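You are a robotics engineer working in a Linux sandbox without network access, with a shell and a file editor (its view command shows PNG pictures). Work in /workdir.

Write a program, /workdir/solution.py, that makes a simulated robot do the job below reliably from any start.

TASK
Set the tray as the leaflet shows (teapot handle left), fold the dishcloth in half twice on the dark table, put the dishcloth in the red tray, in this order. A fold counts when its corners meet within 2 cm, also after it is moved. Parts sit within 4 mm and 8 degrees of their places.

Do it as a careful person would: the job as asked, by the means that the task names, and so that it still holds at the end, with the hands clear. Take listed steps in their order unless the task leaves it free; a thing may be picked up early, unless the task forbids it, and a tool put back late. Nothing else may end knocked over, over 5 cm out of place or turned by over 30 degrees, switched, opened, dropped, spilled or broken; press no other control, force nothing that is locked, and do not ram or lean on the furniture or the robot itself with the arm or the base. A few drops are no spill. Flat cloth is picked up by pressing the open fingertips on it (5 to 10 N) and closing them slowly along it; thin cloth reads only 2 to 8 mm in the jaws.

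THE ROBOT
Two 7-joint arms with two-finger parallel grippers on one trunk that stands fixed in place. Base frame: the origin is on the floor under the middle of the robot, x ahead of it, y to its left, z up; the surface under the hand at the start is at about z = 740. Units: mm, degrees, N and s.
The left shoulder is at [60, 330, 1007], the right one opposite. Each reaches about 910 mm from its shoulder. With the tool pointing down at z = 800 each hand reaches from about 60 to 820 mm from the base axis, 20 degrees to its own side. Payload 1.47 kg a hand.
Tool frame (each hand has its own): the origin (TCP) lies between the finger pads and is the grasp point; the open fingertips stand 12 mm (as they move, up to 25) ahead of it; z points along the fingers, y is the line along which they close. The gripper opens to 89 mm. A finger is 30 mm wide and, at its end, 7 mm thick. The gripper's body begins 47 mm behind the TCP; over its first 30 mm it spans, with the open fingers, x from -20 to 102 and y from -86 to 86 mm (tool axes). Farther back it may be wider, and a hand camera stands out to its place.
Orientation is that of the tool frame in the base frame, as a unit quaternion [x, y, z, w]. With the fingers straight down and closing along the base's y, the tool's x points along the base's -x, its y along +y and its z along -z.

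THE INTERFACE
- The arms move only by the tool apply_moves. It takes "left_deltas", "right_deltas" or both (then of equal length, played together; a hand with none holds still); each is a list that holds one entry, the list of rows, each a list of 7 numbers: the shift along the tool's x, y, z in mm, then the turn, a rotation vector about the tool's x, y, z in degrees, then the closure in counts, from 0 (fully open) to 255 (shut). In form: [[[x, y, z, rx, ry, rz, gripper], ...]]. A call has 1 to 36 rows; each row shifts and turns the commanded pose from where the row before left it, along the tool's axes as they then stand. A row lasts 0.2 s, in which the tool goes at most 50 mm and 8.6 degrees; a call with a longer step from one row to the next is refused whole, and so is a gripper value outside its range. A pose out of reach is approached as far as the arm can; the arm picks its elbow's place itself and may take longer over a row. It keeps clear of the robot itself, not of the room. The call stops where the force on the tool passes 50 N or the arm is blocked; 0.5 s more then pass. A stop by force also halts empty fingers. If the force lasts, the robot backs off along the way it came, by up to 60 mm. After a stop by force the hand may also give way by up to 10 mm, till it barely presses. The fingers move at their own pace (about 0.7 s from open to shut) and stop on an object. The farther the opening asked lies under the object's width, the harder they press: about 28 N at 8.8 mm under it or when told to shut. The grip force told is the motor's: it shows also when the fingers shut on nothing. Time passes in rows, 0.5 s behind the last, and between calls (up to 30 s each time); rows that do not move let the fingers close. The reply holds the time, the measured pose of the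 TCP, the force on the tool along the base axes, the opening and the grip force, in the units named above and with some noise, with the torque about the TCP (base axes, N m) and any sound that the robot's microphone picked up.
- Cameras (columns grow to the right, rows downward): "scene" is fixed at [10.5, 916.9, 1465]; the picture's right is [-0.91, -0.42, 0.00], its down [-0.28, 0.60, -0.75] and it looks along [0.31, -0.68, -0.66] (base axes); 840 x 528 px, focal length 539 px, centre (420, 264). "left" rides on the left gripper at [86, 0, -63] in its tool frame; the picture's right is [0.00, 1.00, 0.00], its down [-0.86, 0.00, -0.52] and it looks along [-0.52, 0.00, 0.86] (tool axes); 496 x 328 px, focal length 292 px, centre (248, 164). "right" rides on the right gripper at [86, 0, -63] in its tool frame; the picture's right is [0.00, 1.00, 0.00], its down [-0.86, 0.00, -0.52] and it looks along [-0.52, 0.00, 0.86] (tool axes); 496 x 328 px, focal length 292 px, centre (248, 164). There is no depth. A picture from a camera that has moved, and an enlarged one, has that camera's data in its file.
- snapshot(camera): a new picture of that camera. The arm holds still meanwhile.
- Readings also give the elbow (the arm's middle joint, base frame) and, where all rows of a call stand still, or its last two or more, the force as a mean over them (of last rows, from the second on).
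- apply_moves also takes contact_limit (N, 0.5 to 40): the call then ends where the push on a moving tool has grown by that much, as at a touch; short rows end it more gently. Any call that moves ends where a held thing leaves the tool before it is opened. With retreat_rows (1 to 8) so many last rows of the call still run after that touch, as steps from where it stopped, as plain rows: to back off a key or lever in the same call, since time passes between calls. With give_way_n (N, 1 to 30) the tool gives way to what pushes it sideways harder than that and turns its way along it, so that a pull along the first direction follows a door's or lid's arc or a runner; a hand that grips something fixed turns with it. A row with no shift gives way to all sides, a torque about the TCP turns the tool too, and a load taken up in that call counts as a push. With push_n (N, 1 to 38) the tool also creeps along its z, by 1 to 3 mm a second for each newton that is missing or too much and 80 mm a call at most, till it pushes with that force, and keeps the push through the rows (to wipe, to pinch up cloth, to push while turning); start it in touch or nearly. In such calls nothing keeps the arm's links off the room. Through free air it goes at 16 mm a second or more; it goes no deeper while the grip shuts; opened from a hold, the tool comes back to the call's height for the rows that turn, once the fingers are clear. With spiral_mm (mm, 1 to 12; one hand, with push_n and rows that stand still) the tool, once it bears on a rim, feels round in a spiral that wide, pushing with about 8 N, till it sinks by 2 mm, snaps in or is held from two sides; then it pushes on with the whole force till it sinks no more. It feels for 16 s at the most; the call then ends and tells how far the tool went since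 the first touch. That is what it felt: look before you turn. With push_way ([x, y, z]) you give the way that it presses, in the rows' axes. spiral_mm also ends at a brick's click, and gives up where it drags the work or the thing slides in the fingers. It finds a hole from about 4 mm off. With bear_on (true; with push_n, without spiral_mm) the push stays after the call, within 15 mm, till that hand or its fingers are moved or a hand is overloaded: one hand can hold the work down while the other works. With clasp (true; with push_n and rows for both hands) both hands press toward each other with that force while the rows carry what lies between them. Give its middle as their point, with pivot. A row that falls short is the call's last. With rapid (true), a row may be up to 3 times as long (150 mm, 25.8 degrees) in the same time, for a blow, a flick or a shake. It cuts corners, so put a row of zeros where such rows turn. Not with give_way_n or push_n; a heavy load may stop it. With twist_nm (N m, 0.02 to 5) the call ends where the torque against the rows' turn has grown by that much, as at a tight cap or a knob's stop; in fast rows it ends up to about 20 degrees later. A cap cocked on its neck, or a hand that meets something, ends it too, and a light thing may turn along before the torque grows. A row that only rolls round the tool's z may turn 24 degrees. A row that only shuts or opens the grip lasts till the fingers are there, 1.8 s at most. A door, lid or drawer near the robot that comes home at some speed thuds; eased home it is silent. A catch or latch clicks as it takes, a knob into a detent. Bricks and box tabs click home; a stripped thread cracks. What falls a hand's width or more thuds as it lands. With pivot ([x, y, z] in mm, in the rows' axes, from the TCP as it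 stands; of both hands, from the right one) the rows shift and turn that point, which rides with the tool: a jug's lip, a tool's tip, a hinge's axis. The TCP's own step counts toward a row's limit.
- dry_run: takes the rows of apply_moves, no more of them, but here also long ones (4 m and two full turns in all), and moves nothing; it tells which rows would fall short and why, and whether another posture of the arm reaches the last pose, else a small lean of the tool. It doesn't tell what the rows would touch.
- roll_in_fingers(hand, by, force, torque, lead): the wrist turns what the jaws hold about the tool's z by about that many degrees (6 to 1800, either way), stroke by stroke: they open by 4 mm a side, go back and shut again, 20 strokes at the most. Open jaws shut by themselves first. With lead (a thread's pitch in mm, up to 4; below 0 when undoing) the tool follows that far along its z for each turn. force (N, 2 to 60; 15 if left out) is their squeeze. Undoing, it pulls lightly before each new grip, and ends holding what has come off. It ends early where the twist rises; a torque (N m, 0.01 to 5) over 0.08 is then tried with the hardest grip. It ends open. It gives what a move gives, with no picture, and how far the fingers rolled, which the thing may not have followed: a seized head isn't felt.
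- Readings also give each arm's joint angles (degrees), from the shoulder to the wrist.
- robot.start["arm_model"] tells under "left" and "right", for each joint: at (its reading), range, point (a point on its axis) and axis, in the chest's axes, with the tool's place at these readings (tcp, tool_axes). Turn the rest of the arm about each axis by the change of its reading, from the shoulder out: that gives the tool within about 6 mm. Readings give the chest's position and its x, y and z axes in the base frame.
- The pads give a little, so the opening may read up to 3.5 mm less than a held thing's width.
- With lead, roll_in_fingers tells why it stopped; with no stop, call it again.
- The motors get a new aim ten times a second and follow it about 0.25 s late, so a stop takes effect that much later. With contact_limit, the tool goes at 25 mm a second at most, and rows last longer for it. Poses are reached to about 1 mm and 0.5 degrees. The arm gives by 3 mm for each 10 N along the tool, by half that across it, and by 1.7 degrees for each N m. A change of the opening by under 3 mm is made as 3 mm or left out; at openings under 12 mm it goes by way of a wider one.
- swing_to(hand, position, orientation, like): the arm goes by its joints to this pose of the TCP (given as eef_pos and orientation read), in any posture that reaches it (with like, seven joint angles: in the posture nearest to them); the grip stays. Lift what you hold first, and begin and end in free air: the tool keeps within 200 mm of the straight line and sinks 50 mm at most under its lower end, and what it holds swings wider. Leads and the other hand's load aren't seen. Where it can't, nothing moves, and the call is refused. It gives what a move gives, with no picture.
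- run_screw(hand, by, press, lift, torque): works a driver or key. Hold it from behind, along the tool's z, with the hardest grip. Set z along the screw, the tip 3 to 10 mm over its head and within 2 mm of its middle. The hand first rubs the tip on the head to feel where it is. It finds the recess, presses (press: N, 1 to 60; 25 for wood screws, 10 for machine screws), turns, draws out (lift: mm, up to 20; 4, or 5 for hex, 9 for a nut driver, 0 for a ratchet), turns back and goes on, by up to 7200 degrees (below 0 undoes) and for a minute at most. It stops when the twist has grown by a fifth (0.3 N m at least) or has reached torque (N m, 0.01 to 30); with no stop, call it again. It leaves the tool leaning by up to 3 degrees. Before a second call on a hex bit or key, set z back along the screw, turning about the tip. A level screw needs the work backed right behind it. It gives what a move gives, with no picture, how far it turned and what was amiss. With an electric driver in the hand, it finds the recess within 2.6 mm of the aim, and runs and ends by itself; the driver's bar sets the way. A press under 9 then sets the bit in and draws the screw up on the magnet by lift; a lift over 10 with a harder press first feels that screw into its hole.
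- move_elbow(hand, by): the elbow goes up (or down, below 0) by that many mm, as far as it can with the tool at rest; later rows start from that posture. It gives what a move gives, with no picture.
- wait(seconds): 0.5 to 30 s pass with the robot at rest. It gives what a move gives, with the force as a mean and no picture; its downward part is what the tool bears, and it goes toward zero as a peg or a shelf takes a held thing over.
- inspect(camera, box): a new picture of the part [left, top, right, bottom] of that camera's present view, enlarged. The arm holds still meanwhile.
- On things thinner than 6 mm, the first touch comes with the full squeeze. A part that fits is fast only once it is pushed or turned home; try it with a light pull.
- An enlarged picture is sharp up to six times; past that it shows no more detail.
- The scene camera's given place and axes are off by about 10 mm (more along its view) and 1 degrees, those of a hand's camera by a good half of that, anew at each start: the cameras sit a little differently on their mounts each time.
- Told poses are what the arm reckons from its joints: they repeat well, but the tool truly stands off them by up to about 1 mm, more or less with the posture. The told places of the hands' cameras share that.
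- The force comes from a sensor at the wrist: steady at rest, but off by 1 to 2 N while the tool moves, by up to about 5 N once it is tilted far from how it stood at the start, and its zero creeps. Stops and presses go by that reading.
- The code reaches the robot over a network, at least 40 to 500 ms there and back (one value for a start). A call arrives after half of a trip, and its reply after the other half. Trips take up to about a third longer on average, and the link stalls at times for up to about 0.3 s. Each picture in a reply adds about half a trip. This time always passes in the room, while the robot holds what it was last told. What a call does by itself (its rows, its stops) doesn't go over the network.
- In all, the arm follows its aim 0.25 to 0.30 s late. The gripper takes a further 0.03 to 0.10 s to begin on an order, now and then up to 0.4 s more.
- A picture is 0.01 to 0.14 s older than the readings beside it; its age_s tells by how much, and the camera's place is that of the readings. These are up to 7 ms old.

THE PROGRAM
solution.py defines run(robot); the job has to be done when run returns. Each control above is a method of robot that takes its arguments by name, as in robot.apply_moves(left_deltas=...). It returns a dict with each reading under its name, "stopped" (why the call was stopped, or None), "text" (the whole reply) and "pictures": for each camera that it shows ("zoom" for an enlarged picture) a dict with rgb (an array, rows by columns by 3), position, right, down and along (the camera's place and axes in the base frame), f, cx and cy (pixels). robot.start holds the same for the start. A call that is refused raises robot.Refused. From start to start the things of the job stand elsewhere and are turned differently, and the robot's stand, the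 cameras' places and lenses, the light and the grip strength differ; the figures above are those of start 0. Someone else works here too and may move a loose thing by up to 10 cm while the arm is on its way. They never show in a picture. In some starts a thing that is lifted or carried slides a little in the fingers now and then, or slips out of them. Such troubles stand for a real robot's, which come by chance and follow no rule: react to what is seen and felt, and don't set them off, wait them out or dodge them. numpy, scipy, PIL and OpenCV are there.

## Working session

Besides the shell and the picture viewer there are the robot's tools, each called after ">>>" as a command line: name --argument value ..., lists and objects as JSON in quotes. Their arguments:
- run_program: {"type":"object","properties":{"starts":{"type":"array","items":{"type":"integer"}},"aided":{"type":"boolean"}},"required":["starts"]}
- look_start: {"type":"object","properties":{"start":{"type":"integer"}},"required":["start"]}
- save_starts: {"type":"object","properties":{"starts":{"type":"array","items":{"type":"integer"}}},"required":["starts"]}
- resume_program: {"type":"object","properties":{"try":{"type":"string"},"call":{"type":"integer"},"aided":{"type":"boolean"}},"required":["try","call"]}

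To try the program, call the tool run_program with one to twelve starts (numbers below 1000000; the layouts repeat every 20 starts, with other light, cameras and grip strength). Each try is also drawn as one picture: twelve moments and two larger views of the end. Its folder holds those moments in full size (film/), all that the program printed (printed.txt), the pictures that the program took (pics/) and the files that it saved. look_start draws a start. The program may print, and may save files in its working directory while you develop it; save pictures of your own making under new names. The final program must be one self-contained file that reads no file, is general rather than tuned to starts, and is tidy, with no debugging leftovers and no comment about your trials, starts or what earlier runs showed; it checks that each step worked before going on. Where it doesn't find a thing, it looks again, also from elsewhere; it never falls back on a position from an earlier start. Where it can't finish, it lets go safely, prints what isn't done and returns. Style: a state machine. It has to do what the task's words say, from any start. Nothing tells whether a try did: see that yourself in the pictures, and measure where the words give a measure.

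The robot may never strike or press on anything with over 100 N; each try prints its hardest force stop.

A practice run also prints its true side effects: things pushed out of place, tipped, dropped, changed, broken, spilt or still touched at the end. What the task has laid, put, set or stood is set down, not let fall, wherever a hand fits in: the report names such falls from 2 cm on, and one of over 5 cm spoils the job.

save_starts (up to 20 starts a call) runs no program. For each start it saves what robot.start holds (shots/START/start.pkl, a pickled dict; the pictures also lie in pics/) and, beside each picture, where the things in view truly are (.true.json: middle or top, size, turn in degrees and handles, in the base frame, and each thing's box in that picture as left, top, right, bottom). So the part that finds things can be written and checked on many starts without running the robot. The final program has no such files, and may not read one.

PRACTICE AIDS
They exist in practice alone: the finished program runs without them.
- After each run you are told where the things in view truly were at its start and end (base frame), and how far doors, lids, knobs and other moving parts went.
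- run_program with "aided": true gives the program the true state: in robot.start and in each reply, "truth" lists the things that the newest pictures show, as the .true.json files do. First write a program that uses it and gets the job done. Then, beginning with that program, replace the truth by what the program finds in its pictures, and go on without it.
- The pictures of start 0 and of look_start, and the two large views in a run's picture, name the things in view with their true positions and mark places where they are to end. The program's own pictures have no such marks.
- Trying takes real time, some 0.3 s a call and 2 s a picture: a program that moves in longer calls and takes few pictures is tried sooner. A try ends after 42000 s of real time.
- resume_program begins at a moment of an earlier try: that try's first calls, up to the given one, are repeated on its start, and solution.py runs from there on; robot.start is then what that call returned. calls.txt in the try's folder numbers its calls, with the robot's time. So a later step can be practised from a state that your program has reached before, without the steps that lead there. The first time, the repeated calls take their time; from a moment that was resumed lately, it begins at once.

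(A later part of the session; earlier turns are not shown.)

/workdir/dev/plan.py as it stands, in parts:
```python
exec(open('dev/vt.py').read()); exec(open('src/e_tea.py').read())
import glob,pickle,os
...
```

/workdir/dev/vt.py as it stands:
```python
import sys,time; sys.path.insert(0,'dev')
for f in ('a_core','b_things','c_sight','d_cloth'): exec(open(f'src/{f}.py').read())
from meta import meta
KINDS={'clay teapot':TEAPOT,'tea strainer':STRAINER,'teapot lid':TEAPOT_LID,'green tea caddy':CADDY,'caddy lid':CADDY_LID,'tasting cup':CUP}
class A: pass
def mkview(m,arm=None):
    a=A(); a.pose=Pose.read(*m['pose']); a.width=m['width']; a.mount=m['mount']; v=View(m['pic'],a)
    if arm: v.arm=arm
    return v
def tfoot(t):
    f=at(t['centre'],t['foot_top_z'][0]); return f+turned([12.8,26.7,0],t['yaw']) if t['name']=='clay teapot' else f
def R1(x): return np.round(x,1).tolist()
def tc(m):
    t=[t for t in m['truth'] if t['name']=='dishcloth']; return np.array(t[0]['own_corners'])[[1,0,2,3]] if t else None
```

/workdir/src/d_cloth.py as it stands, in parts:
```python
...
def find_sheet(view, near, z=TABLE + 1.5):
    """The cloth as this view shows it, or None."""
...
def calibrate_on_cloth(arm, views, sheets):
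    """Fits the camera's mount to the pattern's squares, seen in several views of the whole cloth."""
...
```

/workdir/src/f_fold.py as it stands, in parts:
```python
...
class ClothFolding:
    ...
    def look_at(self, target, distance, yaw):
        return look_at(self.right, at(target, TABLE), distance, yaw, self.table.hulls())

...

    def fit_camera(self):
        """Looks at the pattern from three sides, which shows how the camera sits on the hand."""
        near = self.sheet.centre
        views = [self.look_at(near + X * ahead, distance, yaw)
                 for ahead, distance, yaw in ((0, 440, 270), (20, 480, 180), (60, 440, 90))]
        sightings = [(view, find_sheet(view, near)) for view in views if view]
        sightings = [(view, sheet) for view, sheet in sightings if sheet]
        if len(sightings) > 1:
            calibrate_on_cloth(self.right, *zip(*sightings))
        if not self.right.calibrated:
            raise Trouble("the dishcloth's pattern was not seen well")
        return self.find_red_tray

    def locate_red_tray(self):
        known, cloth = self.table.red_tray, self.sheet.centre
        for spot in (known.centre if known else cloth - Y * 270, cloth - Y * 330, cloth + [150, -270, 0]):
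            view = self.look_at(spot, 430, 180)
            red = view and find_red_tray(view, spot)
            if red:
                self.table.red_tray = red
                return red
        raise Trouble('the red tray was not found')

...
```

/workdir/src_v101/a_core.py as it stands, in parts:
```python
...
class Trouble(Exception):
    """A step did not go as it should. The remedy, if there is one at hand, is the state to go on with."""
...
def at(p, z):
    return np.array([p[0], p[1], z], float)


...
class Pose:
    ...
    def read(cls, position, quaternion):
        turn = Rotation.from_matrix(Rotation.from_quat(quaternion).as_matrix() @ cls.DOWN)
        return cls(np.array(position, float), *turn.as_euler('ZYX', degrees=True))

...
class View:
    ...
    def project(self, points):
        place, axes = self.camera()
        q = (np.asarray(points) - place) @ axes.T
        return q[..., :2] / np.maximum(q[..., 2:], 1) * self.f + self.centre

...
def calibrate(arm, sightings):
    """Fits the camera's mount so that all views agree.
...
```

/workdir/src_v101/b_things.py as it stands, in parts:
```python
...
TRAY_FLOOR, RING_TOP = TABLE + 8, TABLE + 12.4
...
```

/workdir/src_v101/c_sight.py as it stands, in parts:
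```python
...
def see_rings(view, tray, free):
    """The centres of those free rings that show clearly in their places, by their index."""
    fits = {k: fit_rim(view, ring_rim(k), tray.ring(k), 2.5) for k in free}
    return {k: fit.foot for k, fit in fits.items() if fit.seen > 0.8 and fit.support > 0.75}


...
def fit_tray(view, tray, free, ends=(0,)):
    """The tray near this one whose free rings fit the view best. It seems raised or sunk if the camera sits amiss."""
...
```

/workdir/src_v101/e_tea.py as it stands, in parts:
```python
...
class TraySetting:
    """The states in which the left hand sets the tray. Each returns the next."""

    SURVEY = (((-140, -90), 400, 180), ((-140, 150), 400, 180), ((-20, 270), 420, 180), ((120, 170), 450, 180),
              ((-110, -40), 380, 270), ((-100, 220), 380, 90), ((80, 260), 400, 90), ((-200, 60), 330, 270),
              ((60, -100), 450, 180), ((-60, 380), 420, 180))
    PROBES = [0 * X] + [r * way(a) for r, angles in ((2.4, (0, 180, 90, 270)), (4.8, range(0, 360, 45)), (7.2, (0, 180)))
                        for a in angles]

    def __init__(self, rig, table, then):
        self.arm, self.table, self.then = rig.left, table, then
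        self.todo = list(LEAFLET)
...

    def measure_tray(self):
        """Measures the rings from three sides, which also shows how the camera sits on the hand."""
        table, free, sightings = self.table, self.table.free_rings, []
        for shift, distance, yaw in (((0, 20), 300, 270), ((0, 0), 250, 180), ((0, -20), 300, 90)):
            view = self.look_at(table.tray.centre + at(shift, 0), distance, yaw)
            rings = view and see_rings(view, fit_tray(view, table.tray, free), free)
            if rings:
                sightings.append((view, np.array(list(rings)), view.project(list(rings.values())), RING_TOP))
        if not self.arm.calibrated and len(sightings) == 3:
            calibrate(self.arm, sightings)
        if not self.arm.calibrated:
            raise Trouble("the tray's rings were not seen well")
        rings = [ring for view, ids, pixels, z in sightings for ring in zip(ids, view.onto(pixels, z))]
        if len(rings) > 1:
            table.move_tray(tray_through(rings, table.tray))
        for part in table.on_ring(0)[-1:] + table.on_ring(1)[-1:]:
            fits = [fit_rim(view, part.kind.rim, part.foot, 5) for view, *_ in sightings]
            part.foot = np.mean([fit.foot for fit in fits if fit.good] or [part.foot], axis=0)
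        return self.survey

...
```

```bash
cd /workdir && cat src/d_cloth.py; cat dev/mk.sh dev/rel.sh dev/ts.sh; ls dev
```

```text
# ---------------------------------------------------------------- seeing the cloth

def blueness(plan):
    rgb = plan.blur(plan.rgb, 0.8) + 8
    return np.log(rgb[..., 2] / rgb[..., 0])


def blue_squares(plan):
    """The dark squares of the check pattern: the largest group of blue spots at the pattern's pitch."""
    blue = blueness(plan)
    spots = plan.blur(blue, 2.5) - plan.blur(blue, 7)
    inside = cv2.erode(plan.seen.astype(np.uint8), plan.disc(8), borderValue=0) > 0
    cells = plan.peaks(np.where(inside & (plan.blur(blue, 2.5) > 0.2), spots, 0), 0.12, 9)
    if len(cells) < 6:
        return np.zeros((0, 3))
    gaps = np.linalg.norm(cells[:, None] - cells, axis=2) * plan.scale
    linked = (abs(gaps - 30) < 6).astype(int)
    linked *= ((linked @ linked * (abs(gaps - 42) < 7)) >= 2).any(1)
    groups = connected_components(linked * linked.T, directed=False)[1]
    cells = cells[groups == np.bincount(groups).argmax()]
    i, j = cells.T
    steps = [(spots[i + a, j + b] - spots[i - a, j - b])
             / (4 * spots[i, j] - 2 * spots[i + a, j + b] - 2 * spots[i - a, j - b]) for a, b in ((1, 0), (0, 1))]
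    return plan.place(cells + np.clip(np.transpose(steps), -0.5, 0.5))


class Sheet:
    """The cloth's outline, with the rectangle round it: x and y are that rectangle's axes."""

    def __init__(self, edge, squares, whole):
        self.edge, self.squares, self.whole = edge, squares, whole
        centre, _, angle = cv2.minAreaRect(edge[:, :2].astype(np.float32))
        self.centre, self.turn = at(centre, edge[0, 2]), (angle + 45) % 90 - 45
        self.x, self.y = way(self.turn), way(self.turn + 90)
        self.size = np.array([np.ptp(edge @ self.x), np.ptp(edge @ self.y)])

    def ends(self, point, axis):
        """Where the line through the point along the axis leaves the cloth, behind and ahead."""
        along, aside = (self.edge - point) @ axis, (self.edge - point) @ np.cross(Z, axis)
        along = along[abs(aside) < abs(aside).min() + 10]
        middle = (along.min() + along.max()) / 2
        return point + axis * np.median(along[along <= middle]), point + axis * np.median(along[along >= middle])

    def middle(self, point, axis):
        return np.mean(self.ends(point, axis), axis=0)

    def corner(self, sx, sy):
        """The outline's corner on the side of these signs of x and y."""
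        return self.edge[(self.edge @ (sx * self.x + sy * self.y)).argmax()]

    def last_square(self, sx, sy):
        """Where the top ply's last row of squares meets its last column, on the side of these signs."""
        axes = np.array([sx * self.x, sy * self.y])
        spots = (self.squares - self.centre) @ axes.T
        last = spots[spots.sum(1).argmax()]
        return self.centre + spots[np.linalg.norm(spots - last, axis=1) < 50].max(0) @ axes

    def trimmed_edge(self):
        """The outline without what merely touches the cloth: each side ends where a good part of it ends."""
        pattern = Sheet(self.squares, self.squares, True)
        axes = np.array([pattern.x, pattern.y])
        reaches = [[(self.ends(square, axis) - pattern.centre) @ axis for axis in axes] for square in self.squares]
        behind, ahead = np.percentile(np.abs(reaches), 25, axis=0).T + 3
        return pattern.centre + np.clip((self.edge - pattern.centre) @ axes.T, -behind, ahead) @ axes

    def measures(self, size, under, over):
        return bool(np.all((self.size > size - under) & (self.size < size + over)))


def find_sheet(view, near, z=TABLE + 1.5):
    """The cloth as this view shows it, or None."""
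    plan = Plan(view, at(near, z), 330)
    squares = blue_squares(plan)
    if len(squares) < 6:
        return None
    checked = np.zeros(plan.seen.shape, np.uint8)
    cv2.fillConvexPoly(checked, cv2.convexHull(plan.cell(squares)[:, ::-1].astype(np.int32)), 1)
    blue, light = blueness(plan), plan.rgb.mean(2)
    white, bright = np.percentile(blue[checked > 0], 15), np.median(light[checked > 0])
    around = cv2.dilate(checked, plan.disc(70)) & plan.seen
    ground = np.median(blue[(around > 0) & (blue < white - 0.15)])
    mask = around & (blue > white - min((white - ground) / 2, 0.35)) & (light > 0.3 * bright)
    mask = cv2.morphologyEx(mask, cv2.MORPH_OPEN, plan.disc(3))
    labels = cv2.connectedComponents(mask, connectivity=4)[1]
    mask = (labels == np.bincount(labels[(checked & mask) > 0]).argmax()).astype(np.uint8)
    contour = max(cv2.findContours(mask, cv2.RETR_EXTERNAL, cv2.CHAIN_APPROX_NONE)[0], key=len)[:, 0, ::-1]
    hidden = cv2.dilate(1 - around, plan.disc(3))

    def sheet_with(edge):
        return Sheet(edge, squares, hidden[tuple(np.clip(plan.cell(edge), 0, len(hidden) - 1).T)].mean() < 0.02)

    sheet = sheet_with(plan.place(contour))
    return sheet if sheet.whole else sheet_with(sheet.trimmed_edge())


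def calibrate_on_cloth(arm, views, sheets):
    """Fits the camera's mount to the pattern's squares, seen in several views of the whole cloth."""
    marks = sheets[0].squares - sheets[0].centre
    sightings = []
    for view, sheet in zip(views, sheets):
        gaps = np.linalg.norm((sheet.squares - sheet.centre)[:, None] - marks, axis=2)
        good = gaps.min(1) < 11
        sightings.append((view, gaps.argmin(1)[good], view.project(sheet.squares[good]), sheet.centre[2]))
    calibrate(arm, sightings)


def corner_slide(view, near, x, y):
    """How far the cloth's corner that points along x + y has slid from near; None where it doesn't show."""
    plan = Plan(view, near, 60, 0.5)
    offsets = plan.place(np.indices(plan.seen.shape).transpose(1, 2, 0)) - near
    along_x, along_y = offsets @ x, offsets @ y
    tone = plan.blur(shade(plan.rgb, 2 * BLUE - 1.5 * RED), 0.6)
    cloth, table = plan.seen & (along_x < -15) & (along_y < -12), plan.seen & (abs(along_x - 25) < 10)
    if min(cloth.sum(), table.sum()) < 200 or np.median(tone[cloth]) < np.median(tone[table]) + 0.3:
        return None
    mask = plan.seen & (tone > (np.median(tone[cloth]) + np.median(tone[table])) / 2)
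    labels = cv2.connectedComponents(cv2.morphologyEx(mask.astype(np.uint8), cv2.MORPH_OPEN, plan.disc(1)))[1]
    mask = labels == np.bincount(labels[cloth], labels[cloth] > 0).argmax()
    offset = offsets[mask][(along_x + along_y)[mask].argmax()]
    return offset if np.linalg.norm(offset) < 35 else None


def cloth_share(view, spot, sample):
    """How much of the table round the spot has the colour that the cloth has round the sample."""
    here, there = (Plan(view, p, 30) for p in (spot, sample))
    white = np.percentile(blueness(there)[there.seen], 25)
    return float(np.mean(blueness(here)[here.seen] > white - 0.18))


class RedTray(NamedTuple):
    centre: np.ndarray
    turn: float

    HALF, HEIGHT = np.array([120.0, 100.0]), 30.0

    def hull(self):
        rim = turned(rectangle(self.HALF - 4)[0][::3], self.turn) + self.centre
        return np.array([(x, y, 5, TABLE + self.HEIGHT) for x, y, _ in rim])

    def holds(self, points):
        return bool(np.all(abs(turned(points - self.centre, -self.turn)[:, :2]) < self.HALF))


def find_red_tray(view, near):
    """The red tray as this view shows it, or None."""
    slopes = Slopes(Plan(view, at(near, TABLE + RedTray.HEIGHT), 400, 2.5), RED - GREEN)
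    score, centre, turn = slopes.best(*rectangle(RedTray.HALF), range(-90, 90, 2))
    return RedTray(at(centre, TABLE), turn) if score > 0.5 else None


# ---------------------------------------------------------------- handling the cloth

class Hold(NamedTuple):
    """Where and how a hand holds the cloth; p is the spot under the fingertips."""
    p: np.ndarray
    yaw: float
    pitch: float = 0.0

    def moved(self, by):
        return self._replace(p=self.p + by)

    def pose(self, height, width=0.0, shift=0.0, roll=0.0):
        """The pose with the lowest edge of the fingertips this high over the table."""
        point = at(self.p + shift, TABLE + height + 15 * abs(np.sin(np.radians(self.pitch))))
        return tips_at(point, width, self.yaw, self.pitch, roll)


def leaning(point, width, yaw, lean):
    """The pose of a hand that leans to one side, with its lower fingertip resting on the point."""
    width = max(width, 4)
    pose = tips_at(point, width, yaw, roll=-lean)
    return pose.shifted(Z * 7 * np.sin(np.radians(lean)) - pose.axes[:, 1] * width / 2)


class Hands:
    """One hand or both, each with its hold, moving as one."""

    def __init__(self, rig, holds):
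        self.rig, self.holds = rig, holds

    def move(self, steps, **options):
        """Runs steps(arm, hold) on each arm."""
        return self.rig.move({arm: steps(arm, hold) for arm, hold in self.holds.items()}, **options)

    def must(self, steps, **options):
        self.rig.must({arm: steps(arm, hold) for arm, hold in self.holds.items()}, **options)

    def shift(self, by):
        self.holds = {arm: hold.moved(by) for arm, hold in self.holds.items()}

    def press(self, force, rows):
        self.move(lambda arm, hold: [Step(rows=rows)], push_n=force, bear_on=True)

    def rise(self, by, pace=15):
        self.move(lambda arm, hold: [arm.pose.shifted(Z * by)], pace=pace, hold=1)

    def have_cloth(self, least=1.0):
        return all(least < arm.width < 16 for arm in self.holds)

    def rub(self, widths, force):
        """Takes the jaws through these openings while the fingertips keep pressing on the cloth."""
        def steps(arm, _):
            return [Step(arm.pose.shifted(Z * (fingertip(max(w, 14)) - fingertip(arm.asked))), w) for w in widths]

        self.move(steps, hold=2, push_n=force, bear_on=True)

    def pinch(self, opening):
        """Gathers a single ply into a ridge under each hand, shuts on it and lifts it a little."""
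        self.must(lambda arm, hold: [Step(hold.pose(40, opening), opening)], hold=2)
        self.must(lambda arm, hold: [hold.pose(4, opening)], pace=8, hold=1)
        self.press(7, 3)
        self.rub([*np.linspace(opening, 14, int((opening - 14) / 6) + 2)[1:], 0], 7)
        self.move(lambda arm, hold: [hold.pose(35)], pace=15, hold=1)

    def stroke_flat(self, toward, lean=5.7, force=5):
        """Pins the cloth with one finger of each hand while the other opens over it, rising as it goes."""
        def shut(hold, height):
            return Step(hold.pose(height, roll=lean * np.sign(way(hold.yaw + 90) @ toward)), 0)

        def opened(arm, width):
            ahead = arm.pose.axes[:, 2] * (fingertip(0) - fingertip(width))
            return Step(arm.pose.shifted(ahead + (toward + Z * np.radians(lean)) * width / 2), width)

        self.move(lambda arm, hold: [arm.pose.shifted(Z * 37), shut(hold, 50)], pace=25, hold=1)
        self.move(lambda arm, hold: [shut(hold, 10)], pace=10, hold=1)
        self.press(force, 5)
        self.move(lambda arm, hold: [opened(arm, width) for width in np.linspace(14, 70, 9)],
                  hold=2, push_n=force, bear_on=True)
        self.move(lambda arm, hold: [arm.pose.shifted(Z * 14), Step(width=84), Step(width=74), arm.pose.shifted(Z * 50)],
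                  pace=12, hold=1)

    def knead(self):
        """Ruffles the cloth under the open jaws and draws it out again, which takes a curl out of it."""
        if not self.move(lambda arm, hold: [hold.pose(18, 44)], pace=5, contact_limit=6):
            self.press(4, 10)
            self.rub((36, 28, 20, 28, 36, 44), 4)
        self.rise(60)


class EdgeGrip(Hands):
    """A grip on all plies of an edge, of which a plain pinch takes only the top one.

    One finger stays on the cloth at the hold. The other starts on the table beyond the edge, which lies toward out,
    and shoves the edge up into an arch between the jaws.
    """

    FORCE, OUTER_SHARE = 10.0, 0.3

    def __init__(self, rig, holds, out, opening, plies):
        super().__init__(rig, holds)
        self.out, self.opening, self.plies = out, opening, plies
        self.drop = dict.fromkeys(holds, 0.85 * plies)      # how far the outer fingertip stands below the inner

    def roll(self, arm, width):
        side = np.sign(way(self.holds[arm].yaw + 90) @ self.out)
        return float(-side * np.degrees(self.drop[arm] / (max(width, 20) + 7)))

    def over(self, arm, height):
        return self.holds[arm].pose(height, self.opening, self.out * self.opening / 2, self.roll(arm, self.opening))

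    def outer_share(self, arm, unloaded):
        """The share of the hand's push that its outer finger bears."""
        force, torque = np.array([arm.reading('force'), arm.reading('ft_torque')]) - unloaded
        torque = torque * 1000 - np.cross(arm.pose.axes[:, 2] * fingertip(arm.width), force)
        return 0.5 + torque @ np.cross(self.out, Z) / max(force[2], 1) / (arm.width + 7)

    def bear_down(self):
        """Presses the open fingers down, and rolls each hand till both its fingers bear."""
        self.must(lambda arm, hold: [Step(self.over(arm, 25), self.opening)], hold=2)
        self.must(lambda arm, hold: [self.over(arm, 2 * self.plies + 4)], pace=8, hold=3)
        unloaded = {arm: [arm.reading('force'), arm.reading('ft_torque')] for arm in self.holds}
        self.press(self.FORCE, 7)
        for _ in range(4):
            excess = {arm: self.outer_share(arm, unloaded[arm]) - self.OUTER_SHARE for arm in self.holds}
            uneven = [arm for arm in self.holds if abs(excess[arm]) >= 0.13]
            if not uneven:
                break
            before = {arm: self.roll(arm, self.opening) for arm in self.holds}
            for arm in uneven:
                self.drop[arm] -= np.clip(2 * excess[arm], -0.8, 0.8)
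            self.move(lambda arm, hold: [arm.pose.rolled(self.roll(arm, self.opening) - before[arm])],
                      hold=5, push_n=self.FORCE, bear_on=True)

    def stroke(self, widths, force):
        """Takes the jaws through these openings while the inner fingers stay where they are."""
        def step(arm, width):
            first, last = max(arm.asked, 4), max(width, 4)
            pose = arm.pose.rolled(self.roll(arm, last) - self.roll(arm, first))
            return Step(pose.shifted(arm.pose.axes[:, 2] * (fingertip(first) - fingertip(last))
                                     + self.out * (last - first) / 2), width)

        self.move(lambda arm, hold: [step(arm, width) for width in widths], hold=2, push_n=force, bear_on=True)

    def take(self):
        self.bear_down()
        last = 8 + 3 * self.plies
        self.stroke([*np.linspace(self.opening, last, int((self.opening - last) / 5) + 2)[1:], 0], self.FORCE)
        self.move(lambda arm, hold: [hold.pose(16 + 2 * self.plies)], pace=8, hold=2)

    def give_back(self):
        """Sets the edge down, lets the arch spring open and strokes it flat."""
        height = 2 * self.plies + 4
        self.move(lambda arm, hold: [hold.pose(height)] + [Step(hold.pose(height, w, self.out * (w - 4) / 2), w)
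                                                           for w in np.linspace(20, self.opening, 4)], pace=8, hold=3)
        self.shift(-self.out * 30)
        self.stroke_flat(self.out, lean=4)
cd /workdir; cat src/[a-g]_*.py dev/devtools.py dev/pars.py dev/hook.py > solution.py; python3 -c "import solution"
cd /workdir; cat src/[a-g]_*.py > solution.py; python3 -c "import solution"
for d in /workdir/runs/$1_start*; do printf -- "--- ${d##*start}"; cut -c1-700 $d/log.txt | tr -d ',' | sed 's/-0\.0 /0 /g; s/\.0\b//g' | awk '/^ /{printf "%s",$0;next}{printf "\n%s",$0}END{print ""}' | tr -s ' '; done
a.png
az.py
b.png
c1.py
c2.py
cal9.pkl
callno.py
cl.py
cmp.py
cr.py
devtools.py
e1.py
e10.py
e11.py
e12.py
e1tab.py
e2.py
e3.py
e4.py
e5.py
e6.py
e7.py
e8.py
e9.py
f1.py
f10.py
f11.py
f12.py
f13.py
f14.py
f15.py
f16.py
f1m.py
f2.py
f2p.py
f3.py
f4.py
f5.py
f6.py
f7.py
f8.py
f9.py
fc.py
fit2.py
g1.py
g2.py
g3.py
h0.py
h1.py
h2.py
h3.py
hem.py
hook.py
keys.py
lab.py
lay.pkl
lib0.py
m0.png
m1.png
m1.py
m2.png
m2.py
m3.png
m3.py
m4.py
meta.py
mid_pars.py
mk.sh
mkr.py
mkr.sh
mkt.sh
mkx.sh
mont.py
pars.py
plan.py
pp.py
prof.py
r1.py
r2.py
r3.py
rd138.py
rd140.py
rd143.py
rd144.py
rd153.py
rd155.py
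rd156.py
rd157.py
rd159.py
rd162.py
rd167.py
rd168.py
rd170.py
rd171.py
rd180.py
rd190.py
rd191.py
rd197.py
rdata.py
rel.sh
side.py
sub.py
sum.sh
t1.py
t2.py
t3.py
t4.py
t5.py
t6.py
tab.py
tmp
ts.sh
v1.py
v10.py
v11.py
v12.py
v13.py
v14.py
v15.py
v16.py
v17.py
v18.py
v2.py
v3.py
v4.py
v5.py
v6.py
v7.py
v8.py
v9.py
vis0.py
vt.py
x0.py
x1.py
x2.py
xx.sh
zr.py
zs.py
zz.py
```

```bash
cd /workdir && cat dev/m3.py; echo ------; cat dev/m4.py; echo -----; cat dev/hook.py; echo ----; cat dev/pars.py; cat dev/tab.py
```

```text
exec(open('dev/vt.py').read())
import glob
O=[]; IM=[]
for d in sorted(glob.glob('runs/1[023][02]_start*')):
    if 'TEA' not in open(d+'/log.txt').read(): continue
    M=meta(d[5:]); I=[k for k,m in enumerate(M) if m['label'].startswith('confirm') and m['arm']=='right']
    if not I: continue
    i=I[0]-1; c=tc(M[i]); a=heading(c[2]+c[3]-c[0]-c[1])
    J=[k for k in range(i+1) if M[k]['arm']=='right'][:5]; arm=A(); arm.mount=M[i]['mount'].copy(); V=[mkview(M[k],arm) for k in J]; c0=tc(M[J[1]]).mean(0)
    def ev():
        s=find_sheet(mkview(M[i],arm),c.mean(0)); H=[s.middle(end+s.y*w,s.x) for end,w in zip(s.ends(s.centre,s.y),(22,-22))]
        return np.ravel([turned(h-(c[k]+c[k+2])/2,-a)[:2] for k,h in enumerate(H)])
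    e0=ev(); S=[blue_squares(Plan(v,at(c0,741.5),330)) for v in V]; sg=[]
    for v,s in zip(V,S):
        if len(s): g=cdist(s,S[2]); ok=g.min(1)<11; sg.append((v,g.argmin(1)[ok],v.project(s[ok]),741.5))
    calibrate(arm,sg); e1=ev(); O.append(np.r_[e0,e1])
    s=find_sheet(mkview(M[i],arm),c.mean(0)); H=[s.middle(end+s.y*w,s.x) for end,w in zip(s.ends(s.centre,s.y),(22,-22))]; P=[]
    for h in H:
        q=turned(s.squares-h,-s.turn); k=np.linalg.norm(q-[-8,0,0],axis=1).argmin(); P+=[q[k,0],q[k,1]]
    print(d[14:],np.round(P,1),len(s.squares),turned(s.squares.mean(0)-np.mean(H,0),-s.turn)[:2].round(1),s.size.round())
    if d[5:8]=='132' and d[14:] in('197','191'):
        v=mkview(M[i],arm); p=Plan(v,s.centre,220,.8); im=np.ascontiguousarray(p.rgb[...,::-1]).astype(np.uint8)
        for q in p.cell(s.edge): im[q[0],q[1]]=(0,0,255)
        for q in p.cell(np.vstack([H,c])): cv2.circle(im,(int(q[1]),int(q[0])),3,(0,200,0),-1)
        IM.append(im[::-1,::-1]); cv2.imwrite('dev/a.png',np.hstack(IM))
    if 0 and d[14:] in('190','191','197','170','162','183'): print(d[5:8],d[14:],e0.round(1),e1.round(1),[R1(v.told_place[:2].round(-1)) for v in V][1:])
O=np.array(O); print(O.mean(0).round(1),O.std(0).round(2))
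------
exec(open('dev/vt.py').read())
import glob
O=[]
for d in sorted(glob.glob('runs/1[0-9][0-9]_start*')):
    if 'TEA' not in open(d+'/log.txt').read(): continue
    M=meta(d[5:]); i=[k for k,m in enumerate(M) if m['mount'].any()][0]; T=[t for m in M[:i] for t in m['truth'] if t['name']=='bamboo tea tray'][0]; tt=Tray(at(T['centre'],TABLE),0)
    arm=A(); arm.mount=M[i]['mount'].copy(); arm.calibrated=True; V=[mkview(M[k],arm) for k in range(i-3,i+2)]; free=range(6); S=[]
    for v in V:
        r=see_rings(v,fit_tray(v,tt,free),free); S.append((v,np.array(list(r)),v.project(list(r.values())) if r else 0,RING_TOP))
    def ev(S):
        t=tray_through([ring for view,ids,px,z in S[:3] for ring in zip(ids,view.onto(px,z))],tt); return [*(t.centre-tt.centre)[:2],t.turn]
    e0=ev(S); calibrate(arm,[s for s in S[:4] if len(s[1])]); e1=ev(S); calibrate(arm,[s for s in S if len(s[1])]); O.append(e0+e1+ev(S)+[len(s[1]) for s in S[3:]])
O=np.array(O); np.set_printoptions(suppress=True,linewidth=150); print(O.mean(0).round(2),O.std(0).round(2),abs(O).max(0).round(2),sep='\n')
-----
KINDS={'clay teapot':TEAPOT,'tea strainer':STRAINER,'teapot lid':TEAPOT_LID,'green tea caddy':CADDY,'caddy lid':CADDY_LID,'tasting cup':CUP}
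G={}
def tfoot(t):
    f=at(t['centre'],t['foot_top_z'][0]); return f+turned([12.8,26.7,0],t['yaw']) if t['name']=='clay teapot' else f
def terr(rig,part):
    T=[t for t in rig.truth or [] if KINDS.get(t['name']) is part.kind]
    if not T: return None
    t=min(T,key=lambda t:apart(tfoot(t),part.foot)); return np.round(part.foot-tfoot(t),1).tolist()+([round(wrap(part.turn-t['yaw']+90))] if part.kind is TEAPOT else [])+[t.get('tilt')]
def corners(rig):
    rig.reply=rig.robot.wait(seconds=.5)
    t=[t for t in rig.reply['truth'] if t['name']=='dishcloth'] or [t for t in rig.truth if t['name']=='dishcloth']
    return np.array(t[0]['own_corners'])[[1,0,2,3]],t[0]
def rep(rig,tag):
    c,t=corners(rig); d=np.linalg.norm(c[:,None]-c,axis=2); d2=np.linalg.norm((c[:,None]-c)[...,:2],axis=2)
    mv='' if 'NL' not in G or np.linalg.norm(c[1]-G['NL'])>60 else '(%d %d)'%tuple((c[1]-G['NL'])[:2]); G['NL']=c[1]
    log(tag+mv,'|'.join(' '.join(str(int(round(v))) for v in q) for q in c[[0,2,3]]-c[1]),*(('max',int(d.max()),int(d2.max())) if tag[0]!=' ' else ())); return c
ZS=[]
def shot(view,c,half,label):
    p=Plan(view,c,half,half/120); im=np.ascontiguousarray((p.rgb*(.4+.6*p.seen[...,None]))[::-1,::-1,::-1][:240,:240]).astype(np.uint8)
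    cv2.putText(im,label,(3,18),0,.6,(0,255,255),2); ZS.append(im); cv2.imwrite('z.png',np.hstack(ZS))
LAST={}
_look2=Arm.look
def look2(self,label=''):
    import inspect as I
    LAST[self.name]=v=_look2(self,label or I.stack()[1].function); return v
Arm.look=look2
_fc=corner_slide
CS=[]
def corner_slide(view,near,x,y):
    c=_fc(view,near,x,y); CS.append(c); return c
_cs=cloth_share
def cloth_share(view,*a):
    c=_cs(view,*a); log(' w',view.arm.width,view.arm.rig.right.width,'sh',int(100*c)); return c
_gb=EdgeGrip.give_back
def gb(self):
    log(' BAD',self.rig.left.width,self.rig.right.width); self.rig.left.look('bad'); self.rig.right.look('bad'); _gb(self)
EdgeGrip.give_back=gb
NOTE=rep
RV=[]
def REVIEW(part,fits,ring):
    RV.append((min(f.support for f in fits),apart(np.mean([f.foot for f in fits],0),ring),apart(fits[0].foot,fits[-1].foot)))
_mv2=Rig.move; PUTS=[]
def move2(self,paths,*a,**k):
    s=_mv2(self,paths,*a,**k)
    if k.get('contact_limit')==5: PUTS.append(round(self.left.pose.p[2]-paths[self.left][0].p[2]-16))
    if G.get('state')=='smooth':
        G['n']+=1
        pass
    return s
Rig.move=move2
def after(job,n):
    table=job.table; rig=job.rig if hasattr(job,'rig') else job.arm.rig; L,R=rig.left,rig.right
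    if n=='grip': G['f0']=job.held.foot
    if n=='carry':
        e=terr(rig,job.held.now())
        if e and (np.linalg.norm(e[:3])>2.8 or e[-1]>2) or (G['f0']!=job.held.foot).any(): log('slide',job.part.kind.name,len(META),job.held.foot-G['f0'],'err',e)
    if n=='check':
        e=terr(rig,replace(job.part,foot=at(min((table.tray.ring(k) for k in range(6)),key=lambda r:apart(r,job.part.foot)),job.part.foot[2]),turn=90))
        if e and (np.linalg.norm(e[:3])>2.8 or e[-1]>1): log('off',job.part.kind.name,e)
    if n=='take_stack': log(' bw',R.width)
    if n=='review': log('TEA',int(rig.reply['time_s']))
    if n=='check_double': c,_=corners(rig); G['NL']=c[1]; log('e1',(c[:2]-c[2:]).astype(int)[:,:2].ravel().tolist(),job.sheet.size.round())
    
    if n=='turn_over' and CS:
        k=np.array([[99]*3 if c is None else c for c in CS]); CS.clear(); log(' cr',*k[1::4,1].round(),'/',*k[3::4,1].round(),*(['lost',*np.nonzero(k[::2,1]==99)[0]] if (k[::2,1]==99).any() else [])); rep(rig,' down')
    if n in('check_stack','check_in_tray'):
        c=rep(rig,n[-5:].upper()); s=job.sheet; log(' sz',*s.size.round(),'st',*job.stagger()[:2].round(),'' if job.is_neat() else 'UNNEAT'); shot(LAST['right'],s.centre,125,n[-5:])
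def hook(cls,n):
    import functools,traceback
    f=getattr(cls,n)
    @functools.wraps(f)
    def g(job):
        G['state']=n; G['n']=0; rig=job.rig if hasattr(job,'rig') else job.arm.rig
        if n=='survey' and CLOTH_ONLY:
            t=job.table; hl=t.hulls; t.hulls=lambda *a,**k:np.vstack([hl(*a,**k),[[t.tray.centre[0]-150,t.tray.centre[1]-60,130,815]]]); rig.left.go_to_rest(); job.todo=[]; return job.then
        try: r=f(job)
        except Trouble as e:
            log('TROUBLE',n,str(e)[:90],int(rig.reply['time_s']),'pic',len(META),rig.left.width,rig.right.width,(job.part and terr(rig,job.part)) if cls is TraySetting else job.sheet and job.sheet.size)
            if cls is ClothFolding and job.sheet:
                shot(LAST['right'],job.sheet.centre,200,n)
                if n in('check_stack','check_in_tray'): after(job,n)
            raise
        except Exception: log(traceback.format_exc()[-700:]); raise
        try: after(job,n)
        except Exception: log('HOOK',traceback.format_exc()[-400:])
        return r
    setattr(cls,n,g)
import inspect as _I
for cls in (TraySetting,ClothFolding):
    for n,f in list(vars(cls).items()):
        if _I.isfunction(f) and len(_I.signature(f).parameters)==1 and 'return self.' in _I.getsource(f) and n not in('is_neat','seat','stagger'): hook(cls,n)
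_run=run
def run(robot):
    par=PARS[int(robot.start['pictures']['scene']['position'][0]*10)%len(PARS)]; globals().update(par)
    if len(PARS)>1: log('PAR',*par.values())
    try: _run(robot)
    except Exception: pass
    finally: dump()
----
CLOTH_ONLY=False
PARS=[{}]
PATIENCE=3
import glob,re,sys
for f in sorted(glob.glob('runs/*/log.txt')):
    n=int(f[5:8])
    if n<int(sys.argv[1]): continue
    s=open(f).read(); a=re.findall(r'STACK(?:\(.*?\))? (.*?) max (\d+) (\d+)\n sz (\S+) (\S+)',s); b=re.findall(r'_TRAY(?:\(.*?\))? (.*?) max (\d+) (\d+)',s)
    if a and b and 'TEA' in s:
        p=lambda t:[[int(v) for v in q.split()] for q in t.split('|')]
        A,B=p(a[-1][0]),p(b[-1][0]); print(f[5:8],f[14:-8],'y',A[0][1],A[1][1],'>',B[0][1],B[1][1],' x',A[0][0],A[1][0],'>',B[0][0],B[1][0],' m',a[-1][1],b[-1][1])
```

```bash
cd /workdir && cp -r src src_v132 && python3 - <<'EOF'
import re
def sub(f,a,b):
    s=open(f).read(); assert s.count(a)==1,(f,a); open(f,'w').write(s.replace(a,b))
s=open('src/d_cloth.py').read()
i=s.index('def calibrate_on_cloth'); j=s.index('def corner_slide')
s=s[:i]+'''def calibrate_on_cloth(arm, views, near):
    """Fits the camera's mount to the pattern's squares. Till there is a first fit, the outline helps to match them."""
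    sightings, marks = [], None
    for view in filter(None, views):
        sheet = find_sheet(view, near)
        if sheet:
            places = sheet.squares if arm.calibrated else sheet.squares - sheet.centre
            marks = places if marks is None else marks
            gaps = cdist(places, marks)
            good = gaps.min(1) < 11
            sightings.append((view, gaps.argmin(1)[good], view.project(sheet.squares[good]), sheet.centre[2]))
    if len(sightings) > 1:
        calibrate(arm, sightings)


'''+s[j:]
open('src/d_cloth.py','w').write(s)
s=open('src/f_fold.py').read()
i=s.index('    def fit_camera'); j=s.index('    def locate_red_tray')
s=s[:i]+'''    def fit_camera(self):
        """Looks at the pattern from three sides and from afar, which shows how the camera sits on the hand."""
        near = self.sheet.centre
        views = [self.look_at(near + X * ahead, distance, yaw)
                 for ahead, distance, yaw in ((0, 440, 270), (20, 480, 180), (60, 440, 90))]
        calibrate_on_cloth(self.right, views, near)
        if not self.right.calibrated:
            raise Trouble("the dishcloth's pattern was not seen well")
        calibrate_on_cloth(self.right, views + [self.look_at(near + [20, -200, 0], 500, 180)], near)
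        return self.find_red_tray

'''+s[j:]
open('src/f_fold.py','w').write(s)
s=open('src/e_tea.py').read()
i=s.index('    def measure_tray'); j=s.index('        rings = [ring for view, ids')
s=s[:i]+'''    def sight_rings(self, vantages):
        table, free, sightings = self.table, self.table.free_rings, []
        for shift, distance, yaw in vantages:
            view = self.look_at(table.tray.centre + at(shift, 0), distance, yaw)
            rings = view and see_rings(view, fit_tray(view, table.tray, free), free)
            if rings:
                sightings.append((view, np.array(list(rings)), view.project(list(rings.values())), RING_TOP))
        return sightings

    def measure_tray(self):
        """Measures the rings from three sides. With two views from afar, that shows how the camera sits on the hand."""
        table, sightings = self.table, self.sight_rings(self.CLOSE)
        if not self.arm.calibrated:
            if len(sightings) == len(self.CLOSE):
                calibrate(self.arm, sightings)
            if not self.arm.calibrated:
                raise Trouble("the tray's rings were not seen well")
            calibrate(self.arm, sightings + self.sight_rings(self.SURVEY[:2]))
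'''+s[j:]
s=s.replace("    SURVEY = (((-140","    CLOSE = (((0, 20), 300, 270), ((0, 0), 250, 180), ((0, -20), 300, 90))      # aim from the tray, distance, yaw\n    SURVEY = (((-140")
open('src/e_tea.py','w').write(s)
EOF
sh dev/mk.sh; cat dev/devtools.py | head -60
```

```text
import pickle
META=[]
def log(*a):
    with open('log.txt','a') as f: print(*[np.round(x,1).tolist() if isinstance(x,(np.ndarray,float,np.floating)) else x for x in a],file=f)
TRUTH={}
_look=Arm.look
def look(self,label=''):
    r=self.rig.robot.snapshot(camera=self.name); p=dict(r['pictures'][self.name]); v=View(p,self)
    p['rgb']=cv2.imencode('.png',np.asarray(p['rgb'],np.uint8))[1]
    import inspect as I
    META.append(dict(label=label or I.stack()[1].function,pic=p,truth=r.get('truth'),pose=(self.reading('eef_pos'),self.reading('orientation')),width=self.width,arm=self.name,mount=self.mount.copy(),t=r.get('time_s')))
    self.rig.truth=r.get('truth')
    return v
Arm.look=look
def dump(): pickle.dump(META,open('meta.pkl','wb'))
_move=Rig.move
def move(self,paths,*a,**k):
    s=_move(self,paths,*a,**k)
    if s and 'left the tool' not in s and ('contact_limit' not in k or 'short' in s): log('STOP',self.reply['time_s'],s[:120],[(m.name,m.pose.p.round().tolist(),np.round(m.reading('joint angles')).tolist()) for m in paths],[l[:150] for l in self.reply['text'].split('\n') if 'reach' in l])
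    for l in self.reply['text'].split('\n'):
        if 'sound' in l.lower() or 'thud' in l or 'click' in l: log('SOUND',self.reply['time_s'],l[:100])
    return s
Rig.move=move
```

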